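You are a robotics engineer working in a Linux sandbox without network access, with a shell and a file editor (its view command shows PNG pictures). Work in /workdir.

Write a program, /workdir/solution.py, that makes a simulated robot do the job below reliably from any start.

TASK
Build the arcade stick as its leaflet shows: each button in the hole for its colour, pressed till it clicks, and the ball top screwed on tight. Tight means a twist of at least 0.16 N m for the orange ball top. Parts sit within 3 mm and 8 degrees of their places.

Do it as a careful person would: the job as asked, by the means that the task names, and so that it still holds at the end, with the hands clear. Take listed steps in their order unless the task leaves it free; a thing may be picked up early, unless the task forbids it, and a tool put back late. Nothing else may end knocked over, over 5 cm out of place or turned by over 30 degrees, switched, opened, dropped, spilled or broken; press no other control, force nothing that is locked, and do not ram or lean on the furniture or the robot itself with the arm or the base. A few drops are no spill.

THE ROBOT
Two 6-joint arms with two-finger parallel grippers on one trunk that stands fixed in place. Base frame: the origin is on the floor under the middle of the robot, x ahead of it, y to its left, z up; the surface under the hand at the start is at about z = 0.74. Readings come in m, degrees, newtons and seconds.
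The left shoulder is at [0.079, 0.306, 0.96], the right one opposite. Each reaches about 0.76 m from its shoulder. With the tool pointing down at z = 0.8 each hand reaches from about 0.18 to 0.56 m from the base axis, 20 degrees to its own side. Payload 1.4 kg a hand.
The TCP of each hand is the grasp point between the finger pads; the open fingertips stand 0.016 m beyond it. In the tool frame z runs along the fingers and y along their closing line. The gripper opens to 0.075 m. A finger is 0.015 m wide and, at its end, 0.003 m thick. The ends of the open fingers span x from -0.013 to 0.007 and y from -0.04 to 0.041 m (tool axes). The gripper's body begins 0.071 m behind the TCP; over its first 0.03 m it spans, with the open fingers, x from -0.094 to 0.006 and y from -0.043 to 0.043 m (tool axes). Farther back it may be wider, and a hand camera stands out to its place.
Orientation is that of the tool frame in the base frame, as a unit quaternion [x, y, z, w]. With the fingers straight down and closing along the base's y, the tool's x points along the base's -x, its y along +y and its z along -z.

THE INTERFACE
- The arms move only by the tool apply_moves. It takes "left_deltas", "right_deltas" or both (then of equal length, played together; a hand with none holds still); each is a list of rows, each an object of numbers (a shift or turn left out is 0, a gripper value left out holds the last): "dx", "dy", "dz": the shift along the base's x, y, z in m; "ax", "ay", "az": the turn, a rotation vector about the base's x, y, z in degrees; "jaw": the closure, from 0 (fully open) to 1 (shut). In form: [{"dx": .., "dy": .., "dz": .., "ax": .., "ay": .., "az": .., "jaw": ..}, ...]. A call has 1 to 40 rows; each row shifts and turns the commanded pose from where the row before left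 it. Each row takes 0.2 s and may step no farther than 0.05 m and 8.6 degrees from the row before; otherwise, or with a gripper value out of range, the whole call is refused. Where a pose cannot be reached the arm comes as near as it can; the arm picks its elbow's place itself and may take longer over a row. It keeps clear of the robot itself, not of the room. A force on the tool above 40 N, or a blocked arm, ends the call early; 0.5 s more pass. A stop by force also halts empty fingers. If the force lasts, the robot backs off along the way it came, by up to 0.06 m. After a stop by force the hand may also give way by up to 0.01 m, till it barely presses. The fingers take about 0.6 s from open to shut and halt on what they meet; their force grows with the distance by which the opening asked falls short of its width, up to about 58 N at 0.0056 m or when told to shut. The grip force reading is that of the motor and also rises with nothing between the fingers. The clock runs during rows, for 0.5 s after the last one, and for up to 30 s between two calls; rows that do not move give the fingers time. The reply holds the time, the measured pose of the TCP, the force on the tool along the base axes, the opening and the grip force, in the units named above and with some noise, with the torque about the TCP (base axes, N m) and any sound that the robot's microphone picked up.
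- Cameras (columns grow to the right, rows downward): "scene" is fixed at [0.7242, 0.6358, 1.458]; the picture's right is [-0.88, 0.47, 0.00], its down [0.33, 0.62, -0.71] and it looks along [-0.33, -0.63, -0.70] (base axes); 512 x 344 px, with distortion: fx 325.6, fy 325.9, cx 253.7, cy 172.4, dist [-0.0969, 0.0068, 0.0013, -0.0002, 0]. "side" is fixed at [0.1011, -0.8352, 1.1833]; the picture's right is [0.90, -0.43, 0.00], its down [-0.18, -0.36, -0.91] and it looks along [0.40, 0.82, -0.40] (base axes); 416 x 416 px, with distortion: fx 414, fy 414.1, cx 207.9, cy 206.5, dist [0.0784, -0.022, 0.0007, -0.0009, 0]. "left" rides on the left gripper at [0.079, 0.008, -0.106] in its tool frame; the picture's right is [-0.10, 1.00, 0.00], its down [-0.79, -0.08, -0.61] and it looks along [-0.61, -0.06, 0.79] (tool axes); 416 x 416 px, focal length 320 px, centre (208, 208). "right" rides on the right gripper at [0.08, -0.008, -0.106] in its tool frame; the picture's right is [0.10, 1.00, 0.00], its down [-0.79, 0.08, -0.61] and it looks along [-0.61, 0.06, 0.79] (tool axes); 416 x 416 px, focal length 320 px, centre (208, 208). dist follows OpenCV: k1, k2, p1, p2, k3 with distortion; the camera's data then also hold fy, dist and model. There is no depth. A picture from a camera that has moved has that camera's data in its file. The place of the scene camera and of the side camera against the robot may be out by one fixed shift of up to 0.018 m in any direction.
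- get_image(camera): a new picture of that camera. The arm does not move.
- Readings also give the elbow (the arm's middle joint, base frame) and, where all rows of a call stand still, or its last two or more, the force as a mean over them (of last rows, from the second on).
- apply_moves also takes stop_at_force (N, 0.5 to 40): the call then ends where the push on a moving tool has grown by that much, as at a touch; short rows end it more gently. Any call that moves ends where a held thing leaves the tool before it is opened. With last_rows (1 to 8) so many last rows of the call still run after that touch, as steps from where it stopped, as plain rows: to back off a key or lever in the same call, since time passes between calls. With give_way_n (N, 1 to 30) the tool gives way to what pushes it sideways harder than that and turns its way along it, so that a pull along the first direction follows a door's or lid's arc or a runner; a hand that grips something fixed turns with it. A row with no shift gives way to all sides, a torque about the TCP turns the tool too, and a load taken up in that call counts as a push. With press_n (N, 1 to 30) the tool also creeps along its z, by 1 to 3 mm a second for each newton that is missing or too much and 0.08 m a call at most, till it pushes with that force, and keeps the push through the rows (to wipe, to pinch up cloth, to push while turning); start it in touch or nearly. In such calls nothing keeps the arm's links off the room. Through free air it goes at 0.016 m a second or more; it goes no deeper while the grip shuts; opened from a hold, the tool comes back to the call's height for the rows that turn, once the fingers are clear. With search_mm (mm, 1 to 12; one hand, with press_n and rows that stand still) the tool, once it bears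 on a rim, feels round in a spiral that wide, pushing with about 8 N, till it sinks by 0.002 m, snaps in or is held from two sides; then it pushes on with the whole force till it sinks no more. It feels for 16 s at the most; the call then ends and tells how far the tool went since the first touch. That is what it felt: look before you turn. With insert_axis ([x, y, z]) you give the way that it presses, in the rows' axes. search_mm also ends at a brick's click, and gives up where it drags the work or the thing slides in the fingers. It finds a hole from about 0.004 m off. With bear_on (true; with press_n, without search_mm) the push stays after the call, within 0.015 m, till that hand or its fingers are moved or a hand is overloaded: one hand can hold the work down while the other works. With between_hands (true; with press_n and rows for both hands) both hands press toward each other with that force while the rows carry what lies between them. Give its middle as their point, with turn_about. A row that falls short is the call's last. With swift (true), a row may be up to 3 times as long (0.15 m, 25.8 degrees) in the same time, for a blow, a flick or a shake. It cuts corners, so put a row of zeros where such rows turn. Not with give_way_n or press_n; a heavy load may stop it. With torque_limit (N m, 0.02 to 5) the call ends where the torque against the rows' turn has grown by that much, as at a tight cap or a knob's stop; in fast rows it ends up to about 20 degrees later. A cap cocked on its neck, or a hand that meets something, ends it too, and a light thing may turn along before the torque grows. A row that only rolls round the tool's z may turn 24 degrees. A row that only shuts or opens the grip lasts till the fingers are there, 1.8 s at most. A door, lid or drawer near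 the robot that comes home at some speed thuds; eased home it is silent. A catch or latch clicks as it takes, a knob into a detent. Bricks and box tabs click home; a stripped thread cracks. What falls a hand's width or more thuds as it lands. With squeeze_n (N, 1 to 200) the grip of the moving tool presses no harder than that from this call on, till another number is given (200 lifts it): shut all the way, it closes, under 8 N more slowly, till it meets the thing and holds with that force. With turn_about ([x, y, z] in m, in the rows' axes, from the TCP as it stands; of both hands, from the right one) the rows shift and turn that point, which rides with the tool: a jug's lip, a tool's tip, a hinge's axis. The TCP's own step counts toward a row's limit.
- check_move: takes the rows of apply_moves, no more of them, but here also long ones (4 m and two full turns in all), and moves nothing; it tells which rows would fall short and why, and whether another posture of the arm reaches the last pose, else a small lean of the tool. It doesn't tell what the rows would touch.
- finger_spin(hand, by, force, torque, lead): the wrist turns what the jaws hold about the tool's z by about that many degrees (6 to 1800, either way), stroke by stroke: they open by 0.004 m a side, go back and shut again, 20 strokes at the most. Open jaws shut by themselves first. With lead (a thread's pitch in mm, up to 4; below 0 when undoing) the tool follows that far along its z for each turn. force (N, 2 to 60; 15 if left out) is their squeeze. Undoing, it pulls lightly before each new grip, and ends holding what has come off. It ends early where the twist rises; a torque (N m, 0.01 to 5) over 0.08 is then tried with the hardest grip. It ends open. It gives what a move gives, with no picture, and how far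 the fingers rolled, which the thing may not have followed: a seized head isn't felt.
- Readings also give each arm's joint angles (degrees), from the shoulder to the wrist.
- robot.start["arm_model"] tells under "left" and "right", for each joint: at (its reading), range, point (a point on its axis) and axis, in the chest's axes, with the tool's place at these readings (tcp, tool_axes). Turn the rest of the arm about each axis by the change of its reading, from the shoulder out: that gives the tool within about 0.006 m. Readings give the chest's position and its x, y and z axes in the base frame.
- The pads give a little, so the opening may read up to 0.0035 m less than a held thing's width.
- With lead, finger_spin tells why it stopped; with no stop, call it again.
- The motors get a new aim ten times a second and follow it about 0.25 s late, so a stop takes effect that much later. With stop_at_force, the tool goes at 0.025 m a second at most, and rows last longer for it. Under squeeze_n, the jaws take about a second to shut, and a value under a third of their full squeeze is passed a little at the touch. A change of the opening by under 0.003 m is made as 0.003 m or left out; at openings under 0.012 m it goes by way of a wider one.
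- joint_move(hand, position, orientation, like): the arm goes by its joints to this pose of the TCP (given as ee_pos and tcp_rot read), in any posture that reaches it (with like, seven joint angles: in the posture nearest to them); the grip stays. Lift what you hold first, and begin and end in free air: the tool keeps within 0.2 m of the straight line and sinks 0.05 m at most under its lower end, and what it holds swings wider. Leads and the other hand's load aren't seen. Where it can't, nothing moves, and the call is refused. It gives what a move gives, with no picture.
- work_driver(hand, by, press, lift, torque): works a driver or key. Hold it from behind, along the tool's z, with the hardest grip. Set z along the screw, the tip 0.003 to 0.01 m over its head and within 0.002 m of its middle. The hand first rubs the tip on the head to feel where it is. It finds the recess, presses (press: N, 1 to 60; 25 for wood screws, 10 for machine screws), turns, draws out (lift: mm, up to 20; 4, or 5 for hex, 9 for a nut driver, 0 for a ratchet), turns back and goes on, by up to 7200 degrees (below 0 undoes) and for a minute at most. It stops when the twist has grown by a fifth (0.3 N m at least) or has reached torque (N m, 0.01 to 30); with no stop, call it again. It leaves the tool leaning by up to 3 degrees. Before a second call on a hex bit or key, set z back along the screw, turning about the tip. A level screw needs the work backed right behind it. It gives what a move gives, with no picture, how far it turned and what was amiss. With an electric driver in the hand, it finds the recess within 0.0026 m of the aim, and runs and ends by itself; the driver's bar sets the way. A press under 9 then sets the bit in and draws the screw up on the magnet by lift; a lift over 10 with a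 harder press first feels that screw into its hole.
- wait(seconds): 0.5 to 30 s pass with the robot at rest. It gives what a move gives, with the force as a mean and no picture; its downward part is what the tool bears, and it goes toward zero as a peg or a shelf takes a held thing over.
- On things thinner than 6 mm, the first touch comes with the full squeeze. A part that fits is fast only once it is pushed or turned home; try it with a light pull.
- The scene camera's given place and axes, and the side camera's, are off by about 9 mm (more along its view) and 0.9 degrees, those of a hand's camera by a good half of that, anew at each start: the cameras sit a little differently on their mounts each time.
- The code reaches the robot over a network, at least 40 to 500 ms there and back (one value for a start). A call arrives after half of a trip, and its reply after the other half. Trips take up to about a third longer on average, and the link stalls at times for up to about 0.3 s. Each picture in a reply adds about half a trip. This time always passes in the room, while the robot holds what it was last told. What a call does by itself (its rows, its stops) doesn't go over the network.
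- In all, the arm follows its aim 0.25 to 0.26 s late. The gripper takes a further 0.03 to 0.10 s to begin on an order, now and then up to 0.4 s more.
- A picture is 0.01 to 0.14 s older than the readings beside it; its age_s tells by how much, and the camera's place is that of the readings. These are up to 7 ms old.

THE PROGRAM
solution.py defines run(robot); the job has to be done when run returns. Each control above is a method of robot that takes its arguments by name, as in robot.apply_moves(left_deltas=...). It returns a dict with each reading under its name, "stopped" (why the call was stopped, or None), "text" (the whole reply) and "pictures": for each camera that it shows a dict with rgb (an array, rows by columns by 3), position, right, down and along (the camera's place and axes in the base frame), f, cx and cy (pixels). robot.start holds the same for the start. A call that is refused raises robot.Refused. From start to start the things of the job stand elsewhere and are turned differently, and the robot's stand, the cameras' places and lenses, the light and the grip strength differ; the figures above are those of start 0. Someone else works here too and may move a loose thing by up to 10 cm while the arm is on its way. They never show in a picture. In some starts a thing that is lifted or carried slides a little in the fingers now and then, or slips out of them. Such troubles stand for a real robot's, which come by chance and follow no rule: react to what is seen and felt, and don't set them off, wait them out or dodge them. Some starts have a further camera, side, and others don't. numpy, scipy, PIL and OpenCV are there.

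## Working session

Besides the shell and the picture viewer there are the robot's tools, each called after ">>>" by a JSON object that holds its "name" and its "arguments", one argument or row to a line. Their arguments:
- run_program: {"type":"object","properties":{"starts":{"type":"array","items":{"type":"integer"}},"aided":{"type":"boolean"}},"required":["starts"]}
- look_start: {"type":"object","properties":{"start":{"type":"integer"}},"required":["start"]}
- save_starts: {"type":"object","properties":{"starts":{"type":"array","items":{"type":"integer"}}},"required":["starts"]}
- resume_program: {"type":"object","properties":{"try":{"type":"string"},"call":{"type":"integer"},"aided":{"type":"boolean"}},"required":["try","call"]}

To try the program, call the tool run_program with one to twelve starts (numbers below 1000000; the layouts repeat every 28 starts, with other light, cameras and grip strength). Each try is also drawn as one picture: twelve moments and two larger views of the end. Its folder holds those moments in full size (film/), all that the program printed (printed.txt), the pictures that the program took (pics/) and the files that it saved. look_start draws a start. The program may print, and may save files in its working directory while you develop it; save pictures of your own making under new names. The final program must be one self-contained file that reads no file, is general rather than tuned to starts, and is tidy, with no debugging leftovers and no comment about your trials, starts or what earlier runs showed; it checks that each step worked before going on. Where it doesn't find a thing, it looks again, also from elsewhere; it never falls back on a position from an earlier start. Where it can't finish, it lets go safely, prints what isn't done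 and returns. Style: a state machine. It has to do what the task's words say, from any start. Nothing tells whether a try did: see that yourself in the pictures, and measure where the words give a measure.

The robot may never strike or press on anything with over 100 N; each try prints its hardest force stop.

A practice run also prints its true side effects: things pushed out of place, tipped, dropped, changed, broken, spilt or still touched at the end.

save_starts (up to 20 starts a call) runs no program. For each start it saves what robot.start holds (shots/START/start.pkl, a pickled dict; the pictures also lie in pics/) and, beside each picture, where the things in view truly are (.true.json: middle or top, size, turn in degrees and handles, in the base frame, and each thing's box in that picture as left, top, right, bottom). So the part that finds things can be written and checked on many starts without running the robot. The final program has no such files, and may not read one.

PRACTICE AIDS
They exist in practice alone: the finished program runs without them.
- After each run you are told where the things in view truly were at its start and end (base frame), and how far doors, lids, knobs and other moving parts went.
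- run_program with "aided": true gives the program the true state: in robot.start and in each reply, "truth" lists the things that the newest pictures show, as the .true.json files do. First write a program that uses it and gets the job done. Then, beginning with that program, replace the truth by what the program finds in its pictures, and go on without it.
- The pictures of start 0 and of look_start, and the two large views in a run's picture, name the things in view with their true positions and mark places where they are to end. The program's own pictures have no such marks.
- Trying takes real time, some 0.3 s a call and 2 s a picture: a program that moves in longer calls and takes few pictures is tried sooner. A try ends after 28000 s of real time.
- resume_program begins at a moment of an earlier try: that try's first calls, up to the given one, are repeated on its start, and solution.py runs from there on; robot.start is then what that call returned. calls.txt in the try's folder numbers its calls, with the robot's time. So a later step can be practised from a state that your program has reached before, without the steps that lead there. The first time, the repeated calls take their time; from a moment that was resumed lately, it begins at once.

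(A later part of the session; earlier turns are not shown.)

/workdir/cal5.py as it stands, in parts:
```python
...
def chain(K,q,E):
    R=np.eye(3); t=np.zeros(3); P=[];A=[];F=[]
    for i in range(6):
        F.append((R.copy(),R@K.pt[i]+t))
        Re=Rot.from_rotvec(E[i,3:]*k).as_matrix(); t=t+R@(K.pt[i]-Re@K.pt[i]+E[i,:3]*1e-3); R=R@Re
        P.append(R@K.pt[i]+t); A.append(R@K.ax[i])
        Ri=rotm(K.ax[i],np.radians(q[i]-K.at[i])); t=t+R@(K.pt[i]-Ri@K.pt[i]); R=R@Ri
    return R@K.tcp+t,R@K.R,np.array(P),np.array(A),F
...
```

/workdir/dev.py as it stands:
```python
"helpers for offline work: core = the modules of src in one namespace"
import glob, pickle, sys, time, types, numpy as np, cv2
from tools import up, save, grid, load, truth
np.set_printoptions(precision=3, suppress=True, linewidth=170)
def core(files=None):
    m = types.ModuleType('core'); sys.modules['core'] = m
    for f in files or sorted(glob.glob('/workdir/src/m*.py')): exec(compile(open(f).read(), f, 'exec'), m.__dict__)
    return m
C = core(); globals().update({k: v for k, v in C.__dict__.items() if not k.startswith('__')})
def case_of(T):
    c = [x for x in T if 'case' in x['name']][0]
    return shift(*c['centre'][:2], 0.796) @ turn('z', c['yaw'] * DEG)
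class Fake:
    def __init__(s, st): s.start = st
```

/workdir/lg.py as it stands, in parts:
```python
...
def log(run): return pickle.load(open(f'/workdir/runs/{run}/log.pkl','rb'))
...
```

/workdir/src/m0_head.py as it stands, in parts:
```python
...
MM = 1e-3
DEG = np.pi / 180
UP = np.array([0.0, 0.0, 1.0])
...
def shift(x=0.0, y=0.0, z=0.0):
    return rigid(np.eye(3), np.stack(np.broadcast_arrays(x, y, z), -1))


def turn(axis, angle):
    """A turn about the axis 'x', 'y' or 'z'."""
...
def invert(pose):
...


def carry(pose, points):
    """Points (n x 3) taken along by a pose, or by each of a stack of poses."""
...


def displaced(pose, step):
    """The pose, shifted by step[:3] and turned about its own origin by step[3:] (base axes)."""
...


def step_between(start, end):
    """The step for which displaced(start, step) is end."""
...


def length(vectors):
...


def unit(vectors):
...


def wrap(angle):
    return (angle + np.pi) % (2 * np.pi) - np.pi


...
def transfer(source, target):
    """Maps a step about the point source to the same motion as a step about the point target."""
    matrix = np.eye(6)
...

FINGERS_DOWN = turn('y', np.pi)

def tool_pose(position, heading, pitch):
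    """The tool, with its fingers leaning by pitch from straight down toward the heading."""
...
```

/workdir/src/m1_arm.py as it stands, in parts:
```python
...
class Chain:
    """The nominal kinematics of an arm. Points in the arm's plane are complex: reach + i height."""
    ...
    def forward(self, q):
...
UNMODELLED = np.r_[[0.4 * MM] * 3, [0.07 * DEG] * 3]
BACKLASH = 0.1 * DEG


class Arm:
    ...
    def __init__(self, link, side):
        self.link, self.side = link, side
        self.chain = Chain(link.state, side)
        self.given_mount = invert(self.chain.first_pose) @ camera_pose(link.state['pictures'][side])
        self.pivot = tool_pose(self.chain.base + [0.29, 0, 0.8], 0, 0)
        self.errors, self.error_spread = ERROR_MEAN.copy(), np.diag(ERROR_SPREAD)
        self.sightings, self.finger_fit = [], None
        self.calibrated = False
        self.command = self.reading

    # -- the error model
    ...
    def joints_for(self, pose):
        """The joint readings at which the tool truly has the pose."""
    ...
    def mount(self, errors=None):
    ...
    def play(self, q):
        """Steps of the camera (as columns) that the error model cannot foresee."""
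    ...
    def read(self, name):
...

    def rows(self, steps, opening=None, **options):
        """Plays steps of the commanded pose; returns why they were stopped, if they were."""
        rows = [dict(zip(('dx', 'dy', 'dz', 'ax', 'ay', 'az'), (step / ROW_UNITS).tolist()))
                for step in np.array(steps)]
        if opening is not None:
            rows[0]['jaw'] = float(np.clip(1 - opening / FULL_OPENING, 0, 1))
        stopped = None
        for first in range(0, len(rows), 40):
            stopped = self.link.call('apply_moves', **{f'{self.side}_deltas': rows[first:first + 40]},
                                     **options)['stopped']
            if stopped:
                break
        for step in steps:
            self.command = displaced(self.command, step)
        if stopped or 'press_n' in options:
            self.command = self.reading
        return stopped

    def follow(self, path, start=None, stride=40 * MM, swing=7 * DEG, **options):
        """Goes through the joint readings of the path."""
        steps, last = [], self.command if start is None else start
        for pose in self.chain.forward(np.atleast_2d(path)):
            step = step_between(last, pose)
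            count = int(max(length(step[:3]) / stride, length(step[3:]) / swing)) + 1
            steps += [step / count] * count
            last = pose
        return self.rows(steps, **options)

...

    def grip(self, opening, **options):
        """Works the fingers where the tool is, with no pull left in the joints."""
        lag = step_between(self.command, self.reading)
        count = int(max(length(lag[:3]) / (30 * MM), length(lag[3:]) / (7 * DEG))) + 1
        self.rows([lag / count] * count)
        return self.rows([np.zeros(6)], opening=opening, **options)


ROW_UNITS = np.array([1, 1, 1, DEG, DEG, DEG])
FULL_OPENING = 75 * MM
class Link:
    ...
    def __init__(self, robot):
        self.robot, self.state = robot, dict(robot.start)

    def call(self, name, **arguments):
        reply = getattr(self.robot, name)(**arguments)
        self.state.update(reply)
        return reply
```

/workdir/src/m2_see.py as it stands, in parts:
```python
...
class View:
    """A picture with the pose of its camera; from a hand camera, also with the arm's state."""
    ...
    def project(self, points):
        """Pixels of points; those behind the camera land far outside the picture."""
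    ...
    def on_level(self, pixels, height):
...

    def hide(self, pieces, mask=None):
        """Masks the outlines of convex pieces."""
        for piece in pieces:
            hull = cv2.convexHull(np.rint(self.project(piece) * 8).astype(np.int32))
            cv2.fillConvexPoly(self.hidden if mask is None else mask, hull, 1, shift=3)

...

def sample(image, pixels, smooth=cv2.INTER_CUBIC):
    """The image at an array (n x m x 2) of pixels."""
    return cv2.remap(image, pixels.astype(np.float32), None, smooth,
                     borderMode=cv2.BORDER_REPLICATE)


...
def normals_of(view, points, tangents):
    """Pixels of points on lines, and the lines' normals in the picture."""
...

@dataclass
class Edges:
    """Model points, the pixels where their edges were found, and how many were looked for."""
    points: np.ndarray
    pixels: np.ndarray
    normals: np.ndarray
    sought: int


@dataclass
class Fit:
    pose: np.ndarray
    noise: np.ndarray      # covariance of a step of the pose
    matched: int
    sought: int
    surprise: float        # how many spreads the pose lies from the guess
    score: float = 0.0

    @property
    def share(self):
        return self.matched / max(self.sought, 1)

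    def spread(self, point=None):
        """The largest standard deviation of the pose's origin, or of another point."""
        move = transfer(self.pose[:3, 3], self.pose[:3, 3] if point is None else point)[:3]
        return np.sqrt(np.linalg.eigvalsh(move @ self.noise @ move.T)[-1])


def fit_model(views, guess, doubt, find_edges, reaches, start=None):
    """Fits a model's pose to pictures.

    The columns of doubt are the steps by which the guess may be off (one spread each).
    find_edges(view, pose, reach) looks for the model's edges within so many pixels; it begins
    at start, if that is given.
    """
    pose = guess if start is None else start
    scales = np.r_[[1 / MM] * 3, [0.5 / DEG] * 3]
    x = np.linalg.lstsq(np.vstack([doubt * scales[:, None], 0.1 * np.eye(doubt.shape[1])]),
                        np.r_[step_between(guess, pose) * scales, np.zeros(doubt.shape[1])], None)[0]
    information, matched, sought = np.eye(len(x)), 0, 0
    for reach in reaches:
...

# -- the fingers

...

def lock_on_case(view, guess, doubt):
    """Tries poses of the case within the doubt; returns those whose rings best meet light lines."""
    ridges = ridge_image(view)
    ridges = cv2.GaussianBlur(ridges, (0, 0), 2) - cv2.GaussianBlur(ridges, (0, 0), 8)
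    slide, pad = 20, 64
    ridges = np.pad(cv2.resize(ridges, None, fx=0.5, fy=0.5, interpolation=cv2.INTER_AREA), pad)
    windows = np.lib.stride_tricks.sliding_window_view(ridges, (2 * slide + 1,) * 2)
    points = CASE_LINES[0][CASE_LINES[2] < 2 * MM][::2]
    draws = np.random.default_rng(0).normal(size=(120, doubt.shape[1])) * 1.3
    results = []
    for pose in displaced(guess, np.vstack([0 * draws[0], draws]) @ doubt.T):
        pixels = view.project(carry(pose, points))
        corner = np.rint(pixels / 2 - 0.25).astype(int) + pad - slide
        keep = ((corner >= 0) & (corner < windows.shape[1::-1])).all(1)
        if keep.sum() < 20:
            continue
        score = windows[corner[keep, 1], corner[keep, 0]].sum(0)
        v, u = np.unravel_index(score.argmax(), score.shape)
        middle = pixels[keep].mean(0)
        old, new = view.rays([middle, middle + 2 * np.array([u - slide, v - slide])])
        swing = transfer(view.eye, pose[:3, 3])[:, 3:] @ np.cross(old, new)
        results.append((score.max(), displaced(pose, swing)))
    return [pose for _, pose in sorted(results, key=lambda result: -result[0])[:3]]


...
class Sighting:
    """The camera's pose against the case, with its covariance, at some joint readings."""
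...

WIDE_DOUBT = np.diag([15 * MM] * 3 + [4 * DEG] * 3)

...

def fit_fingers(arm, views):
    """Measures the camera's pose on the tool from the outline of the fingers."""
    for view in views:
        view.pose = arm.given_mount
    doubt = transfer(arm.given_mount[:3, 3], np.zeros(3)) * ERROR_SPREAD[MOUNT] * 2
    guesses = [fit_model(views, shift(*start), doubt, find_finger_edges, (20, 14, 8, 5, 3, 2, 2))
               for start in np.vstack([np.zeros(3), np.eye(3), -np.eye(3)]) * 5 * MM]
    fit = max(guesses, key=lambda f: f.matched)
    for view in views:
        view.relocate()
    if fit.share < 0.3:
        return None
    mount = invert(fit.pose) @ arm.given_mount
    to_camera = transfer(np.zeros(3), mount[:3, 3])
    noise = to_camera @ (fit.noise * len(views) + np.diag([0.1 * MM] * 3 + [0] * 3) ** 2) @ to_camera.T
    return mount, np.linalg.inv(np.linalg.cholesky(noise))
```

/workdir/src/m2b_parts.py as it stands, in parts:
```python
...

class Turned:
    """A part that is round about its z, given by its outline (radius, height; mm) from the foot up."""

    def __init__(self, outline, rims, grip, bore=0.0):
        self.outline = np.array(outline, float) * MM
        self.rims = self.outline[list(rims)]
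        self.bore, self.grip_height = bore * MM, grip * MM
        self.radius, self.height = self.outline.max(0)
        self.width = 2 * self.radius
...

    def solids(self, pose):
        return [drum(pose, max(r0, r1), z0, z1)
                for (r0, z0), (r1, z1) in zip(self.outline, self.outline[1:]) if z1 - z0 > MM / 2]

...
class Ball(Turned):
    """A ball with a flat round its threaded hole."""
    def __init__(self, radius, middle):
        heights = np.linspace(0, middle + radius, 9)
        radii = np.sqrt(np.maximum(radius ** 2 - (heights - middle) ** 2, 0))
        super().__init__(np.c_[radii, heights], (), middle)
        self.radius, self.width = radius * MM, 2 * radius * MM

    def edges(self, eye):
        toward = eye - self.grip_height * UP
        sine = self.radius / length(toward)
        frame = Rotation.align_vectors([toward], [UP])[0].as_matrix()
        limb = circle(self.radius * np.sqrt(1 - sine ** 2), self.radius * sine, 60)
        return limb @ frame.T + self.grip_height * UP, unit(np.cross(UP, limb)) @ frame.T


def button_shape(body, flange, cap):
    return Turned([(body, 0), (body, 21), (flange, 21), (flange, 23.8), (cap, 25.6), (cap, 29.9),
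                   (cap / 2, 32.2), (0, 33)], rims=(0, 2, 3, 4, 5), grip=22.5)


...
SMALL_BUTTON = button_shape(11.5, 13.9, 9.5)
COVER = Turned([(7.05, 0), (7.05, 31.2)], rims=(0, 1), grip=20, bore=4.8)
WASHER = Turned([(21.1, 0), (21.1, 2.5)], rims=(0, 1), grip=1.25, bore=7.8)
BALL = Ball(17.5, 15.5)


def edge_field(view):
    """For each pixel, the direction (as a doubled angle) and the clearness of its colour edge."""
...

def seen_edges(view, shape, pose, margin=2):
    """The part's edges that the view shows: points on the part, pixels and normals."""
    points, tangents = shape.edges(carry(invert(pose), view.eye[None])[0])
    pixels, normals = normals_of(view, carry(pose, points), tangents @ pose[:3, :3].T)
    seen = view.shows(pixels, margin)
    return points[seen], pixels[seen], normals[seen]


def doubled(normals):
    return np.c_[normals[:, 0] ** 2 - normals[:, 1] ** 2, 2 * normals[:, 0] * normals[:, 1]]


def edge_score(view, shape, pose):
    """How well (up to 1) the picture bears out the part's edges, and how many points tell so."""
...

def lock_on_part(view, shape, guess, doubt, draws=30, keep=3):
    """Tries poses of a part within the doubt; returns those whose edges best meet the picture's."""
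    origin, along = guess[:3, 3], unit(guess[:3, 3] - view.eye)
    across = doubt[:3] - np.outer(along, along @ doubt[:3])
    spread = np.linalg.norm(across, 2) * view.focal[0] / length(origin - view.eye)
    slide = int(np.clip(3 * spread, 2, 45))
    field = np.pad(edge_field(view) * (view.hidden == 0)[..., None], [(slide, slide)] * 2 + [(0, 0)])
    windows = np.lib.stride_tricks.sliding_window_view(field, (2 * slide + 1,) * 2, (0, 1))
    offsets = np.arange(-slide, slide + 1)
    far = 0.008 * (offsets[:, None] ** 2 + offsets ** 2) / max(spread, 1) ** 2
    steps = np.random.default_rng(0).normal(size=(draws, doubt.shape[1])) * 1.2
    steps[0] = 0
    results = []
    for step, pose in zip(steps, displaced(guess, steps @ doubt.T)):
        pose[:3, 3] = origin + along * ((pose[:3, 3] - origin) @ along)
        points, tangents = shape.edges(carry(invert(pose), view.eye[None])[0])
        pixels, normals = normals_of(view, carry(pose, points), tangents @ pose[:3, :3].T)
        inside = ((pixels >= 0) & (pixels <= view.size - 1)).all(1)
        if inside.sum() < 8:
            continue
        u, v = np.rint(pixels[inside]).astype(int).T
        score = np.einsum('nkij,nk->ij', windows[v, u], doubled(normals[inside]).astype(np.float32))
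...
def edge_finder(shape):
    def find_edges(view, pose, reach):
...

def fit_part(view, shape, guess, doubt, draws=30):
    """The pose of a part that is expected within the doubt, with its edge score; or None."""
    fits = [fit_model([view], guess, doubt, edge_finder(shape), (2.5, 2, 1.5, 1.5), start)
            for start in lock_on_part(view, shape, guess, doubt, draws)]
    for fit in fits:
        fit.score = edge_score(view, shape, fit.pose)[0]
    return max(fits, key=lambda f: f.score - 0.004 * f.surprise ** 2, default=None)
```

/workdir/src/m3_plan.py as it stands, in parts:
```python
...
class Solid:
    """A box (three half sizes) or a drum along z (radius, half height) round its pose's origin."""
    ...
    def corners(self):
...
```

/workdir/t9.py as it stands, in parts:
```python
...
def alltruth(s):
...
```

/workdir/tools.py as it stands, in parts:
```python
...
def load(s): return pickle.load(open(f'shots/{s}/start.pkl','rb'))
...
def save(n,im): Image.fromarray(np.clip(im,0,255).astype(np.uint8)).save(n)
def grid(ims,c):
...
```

View /workdir/v/a.png

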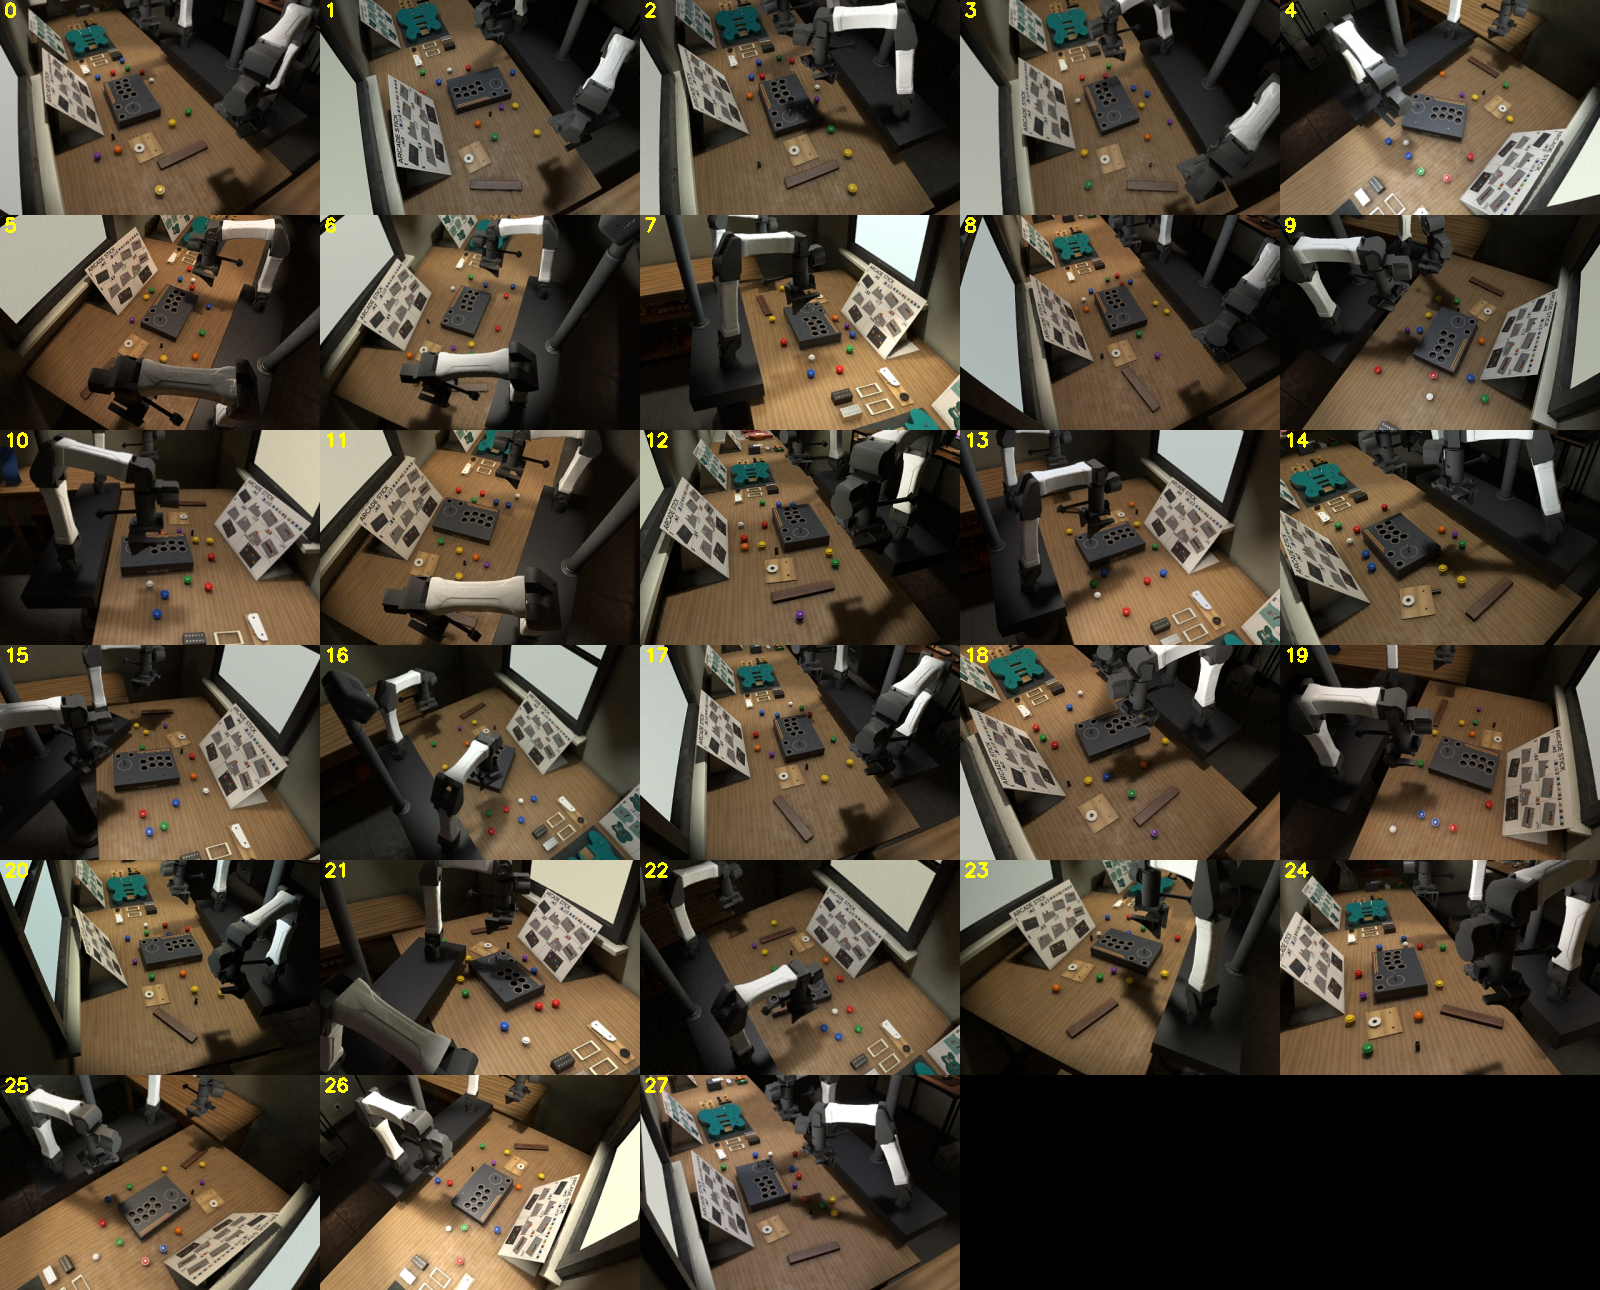

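```bash
cd /workdir && cat > t10.py <<'E'
from lg import *
from t9 import alltruth
import json
for s in (0,14,7,21):
    for t in alltruth(s):
        if any(w in t['name'] for w in ('board','palm','washer','cover','ball','leaflet')): print(s,{k:v for k,v in t.items() if k not in('box',)})
ch=Chain(load(0),'left'); print((ch.limits/DEG).round(), ch.shoulder, ch.links, ch.hand)
W=pickle.load(open('W.pkl','rb')); print(type(W),len(W), W[0].keys() if isinstance(W[0],dict) else type(W[0]))
E
python3 t10.py; cat t3.py
```

```text
0 {'name': 'black shaft cover', 'centre': [0.661, 0.073, 0.755], 'size': [0.014, 0.014, 0.031], 'yaw': -107.0, 'tilt': 0, 'foot_top_z': [0.74, 0.771]}
0 {'name': 'white dust washer', 'centre': [0.583, 0.175, 0.755], 'size': [0.042, 0.042, 0.002], 'yaw': -90.0, 'tilt': 0, 'foot_top_z': [0.754, 0.756]}
0 {'name': 'wooden palm rest', 'centre': [0.439, 0.281, 0.748], 'size': [0.22, 0.04, 0.017], 'yaw': -1.0, 'tilt': 0, 'foot_top_z': [0.74, 0.757]}
0 {'name': 'orange ball top', 'centre': [0.664, 0.144, 0.756], 'size': [0.034, 0.034, 0.033], 'yaw': -2.0, 'tilt': 0, 'foot_top_z': [0.74, 0.773]}
14 {'name': 'black shaft cover', 'centre': [0.493, 0.15, 0.747], 'size': [0.014, 0.014, 0.031], 'yaw': 58.0, 'tilt': 90, 'foot_top_z': [0.738, 0.756]}
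14 {'name': 'white dust washer', 'centre': [0.594, 0.122, 0.755], 'size': [0.042, 0.042, 0.002], 'yaw': -119.0, 'tilt': 0, 'foot_top_z': [0.754, 0.756]}
14 {'name': 'wooden palm rest', 'centre': [0.364, 0.29, 0.748], 'size': [0.22, 0.04, 0.017], 'yaw': 3.0, 'tilt': 0, 'foot_top_z': [0.74, 0.757]}
14 {'name': 'orange ball top', 'centre': [0.264, -0.094, 0.756], 'size': [0.034, 0.034, 0.033], 'yaw': -80.0, 'tilt': 0, 'foot_top_z': [0.74, 0.773]}
7 {'name': 'black shaft cover', 'centre': [0.58, 0.318, 0.747], 'size': [0.014, 0.014, 0.031], 'yaw': -166.0, 'tilt': 90, 'foot_top_z': [0.737, 0.757]}
7 {'name': 'white dust washer', 'centre': [0.616, 0.241, 0.755], 'size': [0.042, 0.042, 0.002], 'yaw': -81.0, 'tilt': 0, 'foot_top_z': [0.754, 0.756]}
7 {'name': 'wooden palm rest', 'centre': [0.282, 0.257, 0.748], 'size': [0.22, 0.04, 0.017], 'yaw': -86.0, 'tilt': 0, 'foot_top_z': [0.74, 0.757]}
7 {'name': 'orange ball top', 'centre': [0.61, -0.009, 0.756], 'size': [0.034, 0.034, 0.033], 'yaw': -3.0, 'tilt': 0, 'foot_top_z': [0.74, 0.773]}
21 {'name': 'black shaft cover', 'centre': [0.314, 0.648, 0.755], 'size': [0.014, 0.014, 0.031], 'yaw': -115.0, 'tilt': 0, 'foot_top_z': [0.74, 0.771]}
21 {'name': 'white dust washer', 'centre': [0.213, 0.618, 0.755], 'size': [0.042, 0.042, 0.002], 'yaw': -21.0, 'tilt': 0, 'foot_top_z': [0.754, 0.756]}
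21 {'name': 'wooden palm rest', 'centre': [0.168, 0.795, 0.748], 'size': [0.22, 0.04, 0.017], 'yaw': 38.0, 'tilt': 0, 'foot_top_z': [0.74, 0.757]}
21 {'name': 'orange ball top', 'centre': [0.292, 0.552, 0.757], 'size': [0.034, 0.034, 0.033], 'yaw': 124.0, 'tilt': 115, 'foot_top_z': [0.731, 0.783]}
21 {'name': 'lever parts board', 'centre': [0.203, 0.592, 0.747], 'size': [0.124, 0.112, 0.014], 'yaw': -21.0, 'tilt': 0, 'foot_top_z': [0.74, 0.754]}
[[-148.  -88.    2.  -88.    2. -118.]
 [ 173.  118.  175.   88.  178.  118.]] (0.020017236237310047+0.9599j) [-0.  +0.264j -0.06+0.245j  0.  +0.074j] [0.044 0.    0.166]
<class 'list'> 284 dict_keys(['run', 'rgb', 'h', 'R', 'c', 'T', 'Rc', 'cc'])
from lg import *
ims=[]; D=[]
for run in ('009_start0','010_start0'):
    V=labviews(run)
    for i,v in V.items():
        for t in v.truth:
            sh=SH(t['name'])
            if sh is None or t['tilt']>3: continue
            g=shift(*t['centre'])@shift(z=-sh.height/2); d=length(t['centre']-v.eye)
            if d>0.24 or edge_score(v,sh,g)[1]<35: continue
            t0=time.time(); f=fit_part(v,sh,g,np.diag([2*MM,2*MM,1.5*MM,1.5*DEG,1.5*DEG,0])[:,:5])
            e=step_between(g,f.pose); D.append((v,sh,g,f,t['name']))
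            ims.append(draw(v,sh,f.pose,200,'%d %.2f %.2f %.1f'%(i,f.score,f.share,(e[:3]@unit(g[:3,3]-v.eye))*1e3)))
print(len(ims),time.time()-t0)
save('v/a.png',grid(ims[::2][:48],8))
```

```bash
cd /workdir && cat > t10.py <<'E'
from lg import *
from t9 import alltruth
W=pickle.load(open('W.pkl','rb')); ims=[]
def mk(w):
    v=View(dict(rgb=w['rgb'],f=320.2,cx=208,cy=208,right=w['R'][:,0],down=w['R'][:,1],along=w['R'][:,2],position=w['c'])); return v
for name in ('palm','washer'):
  L=[]
  for w in W:
    v=mk(w)
    for t in w['T']:
        if name in t['name']:
            p=v.project(np.array(t['centre'])); d=length(t['centre']-v.eye)
            if 70<p[0]<346 and 30<p[1]<200: L.append((d,p,v,w['run']))
  L.sort(key=lambda x:x[0]); print(len(L))
  for d,p,v,r in L[:12:3]:
    k=400/(0.27 if name=='palm' else 0.19)/320*d; M=np.array([[k,0,200-k*p[0]],[0,k,200-k*p[1]]]); im=cv2.warpAffine(v.rgb,M,(400,400),flags=cv2.INTER_CUBIC)
    ims.append((255*(im/np.percentile(im,99)).clip(0,1)**0.8)[::-1,::-1])
save('v/a.png',grid(ims,4))
E
python3 t10.py
```

```text
3
10
```

View /workdir/v/a.png

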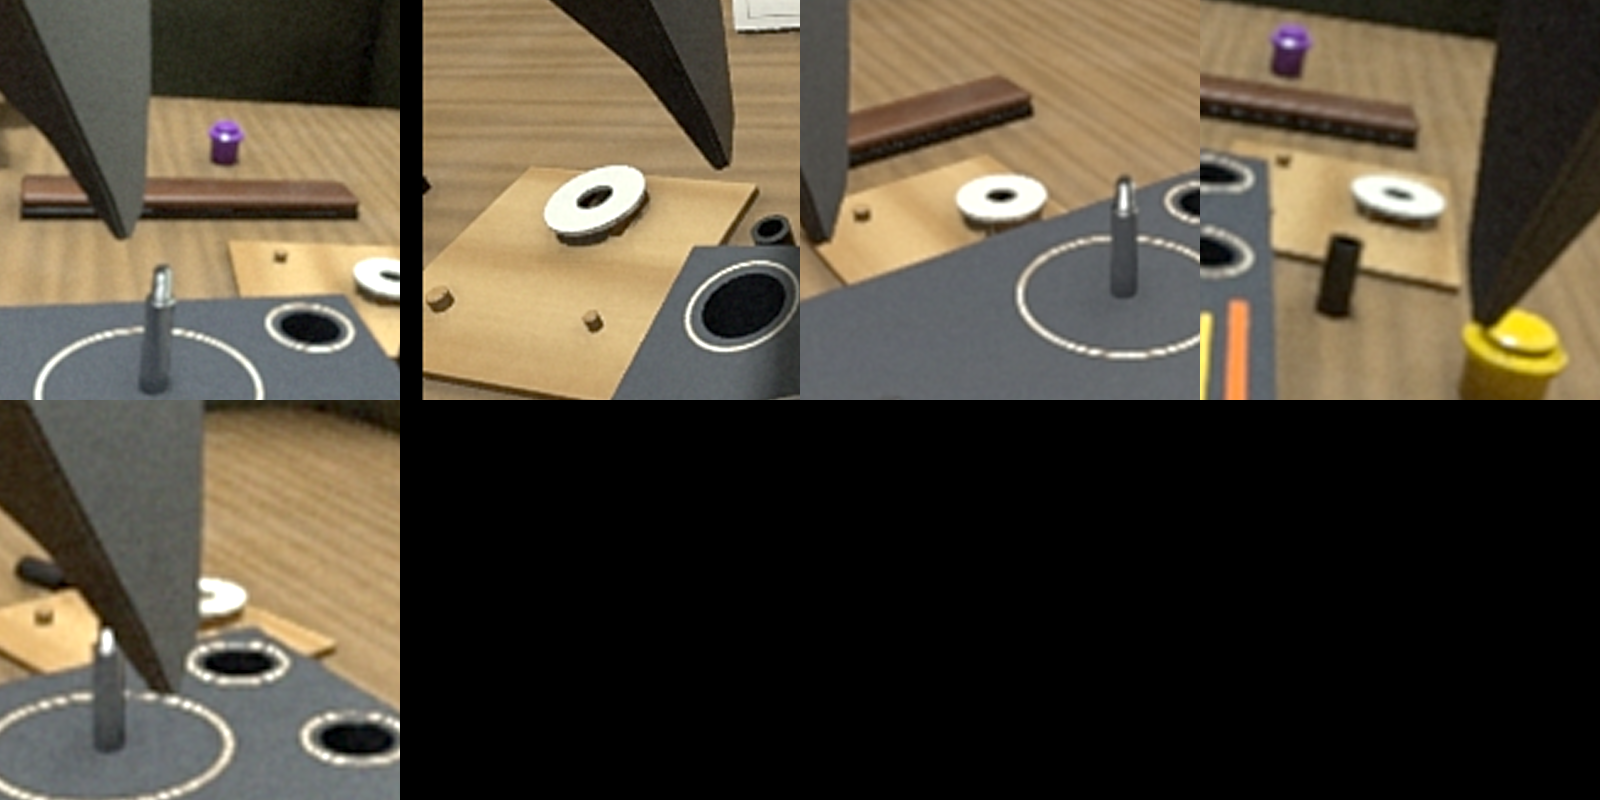

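```bash
cd /workdir && mkdir -p old && cp -r src old/src1 && mv cal*.py x[1-4].py xlib.py t[2-4].py e[1-5].py CAL*.pkl fits*.pkl mosaic.npy rings*.npy kin.py old/ && python3 - <<'E'
import re
p='src/m0_head.py'; s=open(p).read()
s=s.replace('''FINGERS_DOWN = turn''','''def columns(*spreads):
    """Steps (as columns) along and about the base's axes, one for each spread that is not zero."""
    return np.diag(spreads)[:, np.nonzero(spreads)[0]]


@dataclass
class Guess:
    """A pose, with the steps (as columns; one standard deviation each) by which it may be off."""
    pose: np.ndarray
    doubt: np.ndarray

    def carried(self, pose):
        return Guess(pose @ self.pose, np.kron(np.eye(2), pose[:3, :3]) @ self.doubt)

    def widened(self, *doubts):
        vectors, values, _ = np.linalg.svd(np.hstack((self.doubt,) + doubts), full_matrices=False)
        return Guess(self.pose, (vectors * values)[:, values > 1e-7])


FINGERS_DOWN = turn''')
s=s.replace('''def wrap(angle):''','''def tilt_of(pose):
    """The angle between a pose's z and the vertical."""
    return np.arccos(np.clip(pose[..., 2, 2], -1, 1))


def bearing(vector):
    return np.arctan2(vector[..., 1], vector[..., 0])


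def wrap(angle):''')
open(p,'w').write(s)

p='src/m1_arm.py'; s=open(p).read()
a=s.index("    def rows(self, steps"); b=s.index("    def follow(")
s=s[:a]+'''    def rows(self, steps, opening=None, **options):
        """Plays steps of the commanded pose; returns why they were stopped, if they were."""
        rows = [dict(zip(('dx', 'dy', 'dz', 'ax', 'ay', 'az'), (step / ROW_UNITS).tolist()))
                for step in np.array(steps)]
        if opening is not None:
            rows[0]['jaw'] = float(np.clip(1 - opening / FULL_OPENING, 0, 1))
        for first in range(0, len(rows), 40):
            reply = self.link.call('apply_moves', **{f'{self.side}_deltas': rows[first:first + 40]},
                                   **options)
            if reply['stopped']:
                self.command, self.in_step = self.reading, False
                return reply['stopped']
        for step in steps:
            self.command = displaced(self.command, step)
        return None

    def get_in_step(self):
        """In free air, makes the robot's commanded pose and the one kept here the same again."""
        if not self.in_step:
            self.command = self.reading
            self.link.call('joint_move', hand=self.side, position=self.read('ee_pos'),
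                           orientation=self.read('tcp_rot'), like=self.read('joint angles'))
            self.in_step = True

'''+s[b:]
s=s.replace('''    def follow(self, path, start=None, stride''','''    def follow(self, path, stride''').replace("self.command if start is None else start","self.command")
s=s.replace('''        self.calibrated = False
        self.command = self.reading
''','''        self.command, self.in_step = self.reading, False
''')
s=s.replace('''    def grip(self, opening''','''    def bear(self, poses, forces, **options):
        """Goes through poses at which the tool is held up, and pushes there with the forces."""
        q = self.joints_for(poses)
        nudged = self.chain.forward(q[:, None] + 1e-4 * np.eye(6))[..., :3, 3]
        levers = (nudged - self.chain.forward(q)[:, None, :3, 3]) / 1e-4
        torques = (levers @ np.asarray(forces)[..., None])[..., 0]
        return self.follow(q + torques / STIFFNESS, **options)

    def grip(self, opening''')
s=s.replace('''BACKLASH = 0.1 * DEG
''','''BACKLASH = 0.1 * DEG
STIFFNESS = np.array([80, 80, 80, 10, 10, 10])   # of the joints' servos, N m per radian
''')
s=s.replace('''        self.robot, self.state = robot, dict(robot.start)
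''','''        self.robot, self.state, self.sounds = robot, dict(robot.start), []
''').replace('''        self.state.update(reply)
''','''        self.state.update(reply)
        if reply.get('heard'):
            self.sounds.append(str(reply['heard']))
''')
open(p,'w').write(s)

p='src/m2_see.py'; s=open(p).read()
a=s.index("@dataclass\nclass Fit:"); b=s.index("# -- the fingers")
s=s[:a]+'''@dataclass
class Fit(Guess):
    seen: np.ndarray       # the pose as it looks, with the picture's bias
    matched: int
    sought: int
    surprise: float        # how many standard deviations the pose lies from the guess
    score: float = 0.0

    @property
    def share(self):
        return self.matched / max(self.sought, 1)


def fit_model(views, guess, find_edges, reaches, start=None, bias=np.zeros((6, 0))):
    """Fits a model's pose to pictures.

    find_edges(view, pose, reach) looks for the model's edges within so many pixels; it begins
    at start, if that is given. The columns of bias are steps by which the model may seem off.
    """
    pose, doubt = guess.pose if start is None else start, np.c_[guess.doubt, bias]
    count, scales = doubt.shape[1], np.r_[[1 / MM] * 3, [0.5 / DEG] * 3]
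    x = np.linalg.lstsq(np.vstack([doubt * scales[:, None], 0.1 * np.eye(count)]),
                        np.r_[step_between(guess.pose, pose) * scales, np.zeros(count)], None)[0]
    for reach in reaches:
        found = [(view, find_edges(view, pose, reach)) for view in views]
        for scale in (reach / 2, reach / 4, max(reach / 8, 0.35)):
            trials = displaced(guess.pose, (x + 1e-3 * np.eye(count + 1, count, -1)) @ doubt.T)
            misses = np.concatenate([((view.project(carry(trials, edges.points)) - edges.pixels)
                                      * edges.normals).sum(-1) for view, edges in found], 1)
            miss, slope = misses[0], (misses[1:] - misses[0]) / 1e-3
            weighted = slope / (1 + (miss / scale) ** 2) / max(scale, 0.6) ** 2
            information = weighted @ slope.T + np.eye(count)
            x = x - np.linalg.solve(information, weighted @ miss + x)
        pose = displaced(guess.pose, doubt @ x)
    own = guess.doubt.shape[1]
    return Fit(displaced(guess.pose, guess.doubt @ x[:own]),
               guess.doubt @ np.linalg.cholesky(np.linalg.inv(information)[:own, :own]), pose,
               int((abs(miss) < 0.8).sum()), sum(edges.sought for _, edges in found), length(x))


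'''+s[b:]
s=s.replace('''def lock_on_case(view, guess, doubt):''','''def lock_on_case(view, guess):''')
s=s.replace('''size=(120, doubt.shape[1])) * 1.3
    results = []
    for pose in displaced(guess, np.vstack([0 * draws[0], draws]) @ doubt.T):''','''size=(120, guess.doubt.shape[1])) * 1.3
    results = []
    for pose in displaced(guess.pose, np.vstack([0 * draws[0], draws]) @ guess.doubt.T):''')
a=s.index("WIDE_DOUBT ="); b=s.index("def fit_fingers")
s=s[:a]+'''def fit_case(view, case):
    """The case as a hand's view shows it, where it is expected within the guess; or None."""
    origin = case.pose[:3, 3]
    guess = case.widened(transfer(view.eye, origin) @ view.arm.doubt(view.q))
    middle = view.on_level(view.centre, origin[2])[0]
    blur = np.linalg.norm((transfer(origin, middle) @ guess.doubt)[:3])
    if blur < 3 * MM:
        fits = [fit_model([view], guess, find_case_lines, (6, 4, 3, 2, 2))]
    else:
        fits = [fit_model([view], Guess(start, WIDE_DOUBT), find_case_lines, (6, 5, 4, 3, 2, 2))
                for start in lock_on_case(view, guess)]
    return max(fits, key=lambda fit: fit.matched, default=None)


WIDE_DOUBT = columns(*[15 * MM] * 3, *[4 * DEG] * 3)


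def sight_case(view, case):
    """Measures the camera against the case, which is expected within the guess; or None."""
    fit = fit_case(view, case)
    if fit is not None:
        fit = fit_model([view], Guess(fit.pose, WIDE_DOUBT), find_case_lines, (2, 2, 2))
    if fit is None or fit.matched < 70 or fit.share < 0.65:
        return None
    doubt = np.c_[transfer(fit.pose[:3, 3], view.eye) @ fit.doubt, view.arm.play(view.q)]
    return Sighting(view.q, invert(fit.pose) @ view.pose, doubt @ doubt.T)


'''+s[b:]
s=s.replace("fit_model(views, shift(*start), doubt, find_finger_edges,","fit_model(views, Guess(shift(*start), doubt), find_finger_edges,")
s=s.replace('''    to_camera = transfer(np.zeros(3), mount[:3, 3])
    noise = to_camera @ (fit.noise * len(views) + np.diag([0.1 * MM] * 3 + [0] * 3) ** 2) @ to_camera.T
    return mount, np.linalg.inv(np.linalg.cholesky(noise))''','''    doubt = np.c_[fit.doubt * np.sqrt(len(views)), columns(*[0.1 * MM] * 3, 0, 0, 0)]
    doubt = transfer(np.zeros(3), mount[:3, 3]) @ doubt
    return mount, np.linalg.inv(np.linalg.cholesky(doubt @ doubt.T))''')
open(p,'w').write(s)

p='src/m2b_parts.py'; s=open(p).read()
a=s.index("class Turned:"); b=s.index("    def solids(self, pose):")
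s=s[:a]+'''class Shape:
    """What the parts' shapes share: how they can be held, and which poses of them look alike."""

    def __init__(self, width, height, grip, holds, pitches, spins, reversible=False):
        """A hold is: where along x, how far beyond the TCP (both mm) and how unwelcome it is."""
        self.width, self.height, self.middle = width, height, grip * UP
        self.grasps = np.array([tool_pose([along * MM, 0, grip], 0, pitch) @ shift(z=-beyond * MM)
                                for along, beyond, _ in holds for pitch in pitches * DEG])
        self.grasp_costs = np.repeat([cost for _, _, cost in holds], len(pitches))
        self.likes = turn('z', np.linspace(0, 2 * np.pi, spins, endpoint=False))
        if reversible:
            self.likes = np.vstack([self.likes, shift(z=height) @ turn('y', np.pi) @ self.likes])

    def resting(self, pose, level):
        """The pose, raised or lowered till the part lies on that level."""
        return shift(z=level - carry(pose, self.hull())[..., 2].min(-1)) @ pose


class Turned(Shape):
    """A part that is round about its z, given by its outline (radius, height; mm) from the foot up."""

    def __init__(self, outline, rims, grip, bore=0.0):
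        self.outline, self.bore = np.array(outline, float) * MM, bore * MM
        self.rims = self.outline[list(rims)]
        self.radius, height = self.outline.max(0)
        super().__init__(2 * self.radius, height, grip * MM, [(0, 9, 0), (0, 12, 2), (0, 14.5, 5)],
                         np.arange(-180, 180, 5), spins=24, reversible=bore > 0)
        if bore:
            self.rims = np.vstack([self.rims, [(self.bore, 0), (self.bore, height)]])

'''+s[b:]
s=s.replace('''        heights = np.linspace(0, middle + radius, 9)
        radii = np.sqrt(np.maximum(radius ** 2 - (heights - middle) ** 2, 0))
        super().__init__(np.c_[radii, heights], (), middle)
        self.radius, self.width = radius * MM, 2 * radius * MM
''','''        angles = np.r_[np.arcsin(-middle / radius), np.arange(-45, 91, 15) * DEG]
        super().__init__(np.c_[radius * np.cos(angles), middle + radius * np.sin(angles)], (), middle)
''').replace("eye - self.grip_height * UP","eye - self.middle").replace("limb @ frame.T + self.grip_height * UP","limb @ frame.T + self.middle")
s=s.replace('''def button_shape(''','''class Bar(Shape):
    """A block, given by its sizes (mm), that is held across its y."""

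    def __init__(self, *sizes):
        self.half = np.array(sizes) * MM / 2
        super().__init__(*2 * self.half[1:], 1.25 * self.half[2],
                         [(along, 10, (along / 30) ** 2) for along in range(-60, 61, 20)],
                         np.arange(-30, 31, 5), spins=2)

    def solids(self, pose):
        return [Solid(pose @ shift(z=self.half[2]), tuple(self.half))]

    def hull(self):
        return self.solids(np.eye(4))[0].corners()

    def edges(self, eye):
        points, tangents, eye = [], [], eye - self.half[2] * UP
        for axis, across in enumerate(([1, 2], [0, 2], [0, 1])):
            count = int(np.clip(self.half[axis] / (2 * MM), 6, 30))
            for signs in itertools.product((-1, 1), repeat=2):
                if (eye[across] * signs > self.half[across]).any():
                    line = np.zeros((count, 3))
                    line[:, across] = self.half[across] * signs
                    line[:, axis] = np.linspace(-1, 1, count) * (self.half[axis] - 3 * MM)
                    points.append(line + self.half[2] * UP)
                    tangents.append(np.tile(np.eye(3)[axis], (count, 1)))
        return np.vstack(points), np.vstack(tangents)


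def button_shape(''')
s=s.replace("rims=(0, 1), grip=20, bore=4.8","rims=(0, 1), grip=23, bore=4.8")
s=s.replace('''BALL = Ball(17.5, 15.5)
''','''BALL = Ball(17.5, 15.5)
REST = Bar(220, 40, 17)
''')
a=s.index("def seen_edges("); b=s.index("def doubled(")
s=s[:a]+'''def seen_edges(view, shape, pose):
    """The part's edges that the view shows: points on the part, pixels and normals."""
    points, tangents = shape.edges(carry(invert(pose), view.eye[None])[0])
    places = carry(pose, points)
    pixels, normals = normals_of(view, places, tangents @ pose[:3, :3].T)
    seen = view.shows(pixels, 2)
    if view.arm:
        local = carry(invert(view.tool), places)
        seen |= ((abs(local[:, 1]) < view.opening / 2 + 2 * MM) & view.frames(pixels, 2)
                 & (pixels[:, 1] < 0.8 * view.size[1]))
    return points[seen], pixels[seen], normals[seen]


'''+s[b:]
s=s.replace('''def lock_on_part(view, shape, guess, doubt, draws=30, keep=3):
    """Tries poses of a part within the doubt; returns those whose edges best meet the picture's."""
    origin, along = guess[:3, 3], unit(guess[:3, 3] - view.eye)
''','''def lock_on_part(view, shape, guess, draws, keep=3):
    """Tries poses of a part within the guess; returns those whose edges best meet the picture's."""
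    origin, doubt = guess.pose[:3, 3], guess.doubt
    along = unit(origin - view.eye)
''').replace("displaced(guess, steps @ doubt.T)","displaced(guess.pose, steps @ doubt.T)")
s=s.replace("np.pad(edge_field(view) * (view.hidden == 0)[..., None], ","np.pad(edge_field(view), ")
a=s.index("def fit_part(")
s=s[:a]+'''def fit_part(view, shape, guess, draws=30):
    """The pose of a part that is expected within the guess, with its edge score.

    A part's distance is told by its size, which blur and glare make look a little off.
    """
    bias = np.r_[(guess.pose[:3, 3] - view.eye) * 0.2 * MM / max(shape.width, shape.height), 0, 0, 0]
    fits = [fit_model([view], guess, edge_finder(shape), (2.5, 2, 1.5, 1.5), start, bias[:, None])
            for start in lock_on_part(view, shape, guess, draws) or [guess.pose]]
    for fit in fits:
        fit.score = edge_score(view, shape, fit.seen)[0]
    return max(fits, key=lambda fit: fit.score - 0.004 * fit.surprise ** 2)
'''
open(p,'w').write(s)

p='src/m2_see.py'; s=open(p).read()
a=s.index("    def hide(self"); b=s.index("def sample(")
s=s[:a]+'''    def hide(self, pieces):
        """Masks the outlines of convex pieces."""
        for piece in pieces:
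            hull = cv2.convexHull(np.rint(self.project(piece) * 8).astype(np.int32))
            cv2.fillConvexPoly(self.hidden, hull, 1, shift=3)

    def frames(self, pixels, margin):
        return ((pixels >= margin) & (pixels <= self.size - 1 - margin)).all(-1)

    def shows(self, pixels, margin):
        """Whether pixels lie in the picture and clear of what is masked."""
        mask = cv2.dilate(self.hidden, np.ones((2 * margin + 1, 2 * margin + 1), np.uint8))
        u, v = np.moveaxis(np.rint(np.clip(pixels, 0, self.size - 1)).astype(int), -1, 0)
        return self.frames(pixels, margin) & (mask[v, u] == 0)


'''+s[b:]
open(p,'w').write(s)
E
grep -n "heard" -r runs/009_start0/printed.txt | head -3; python3 - <<'E'
import sys; sys.path.insert(0,'/workdir')
from lg import *
for run in ('009_start0','010_start0'):
  for n,k,r in log(run):
    if 'heard' in r.get('text',''): print([ (a,b) for a,b in r.items() if 'heard' in a], [l for l in r['text'].split('\n') if 'heard' in l])
for n,k,r in log('013_start0'):
    if 'taken' in r.get('text',''): print(n,[l for l in r['text'].split('\n') if 'taken' in l]); break
E
```

```text
[('heard', 'snap')] ['heard: snap']
get_image ['taken']
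```

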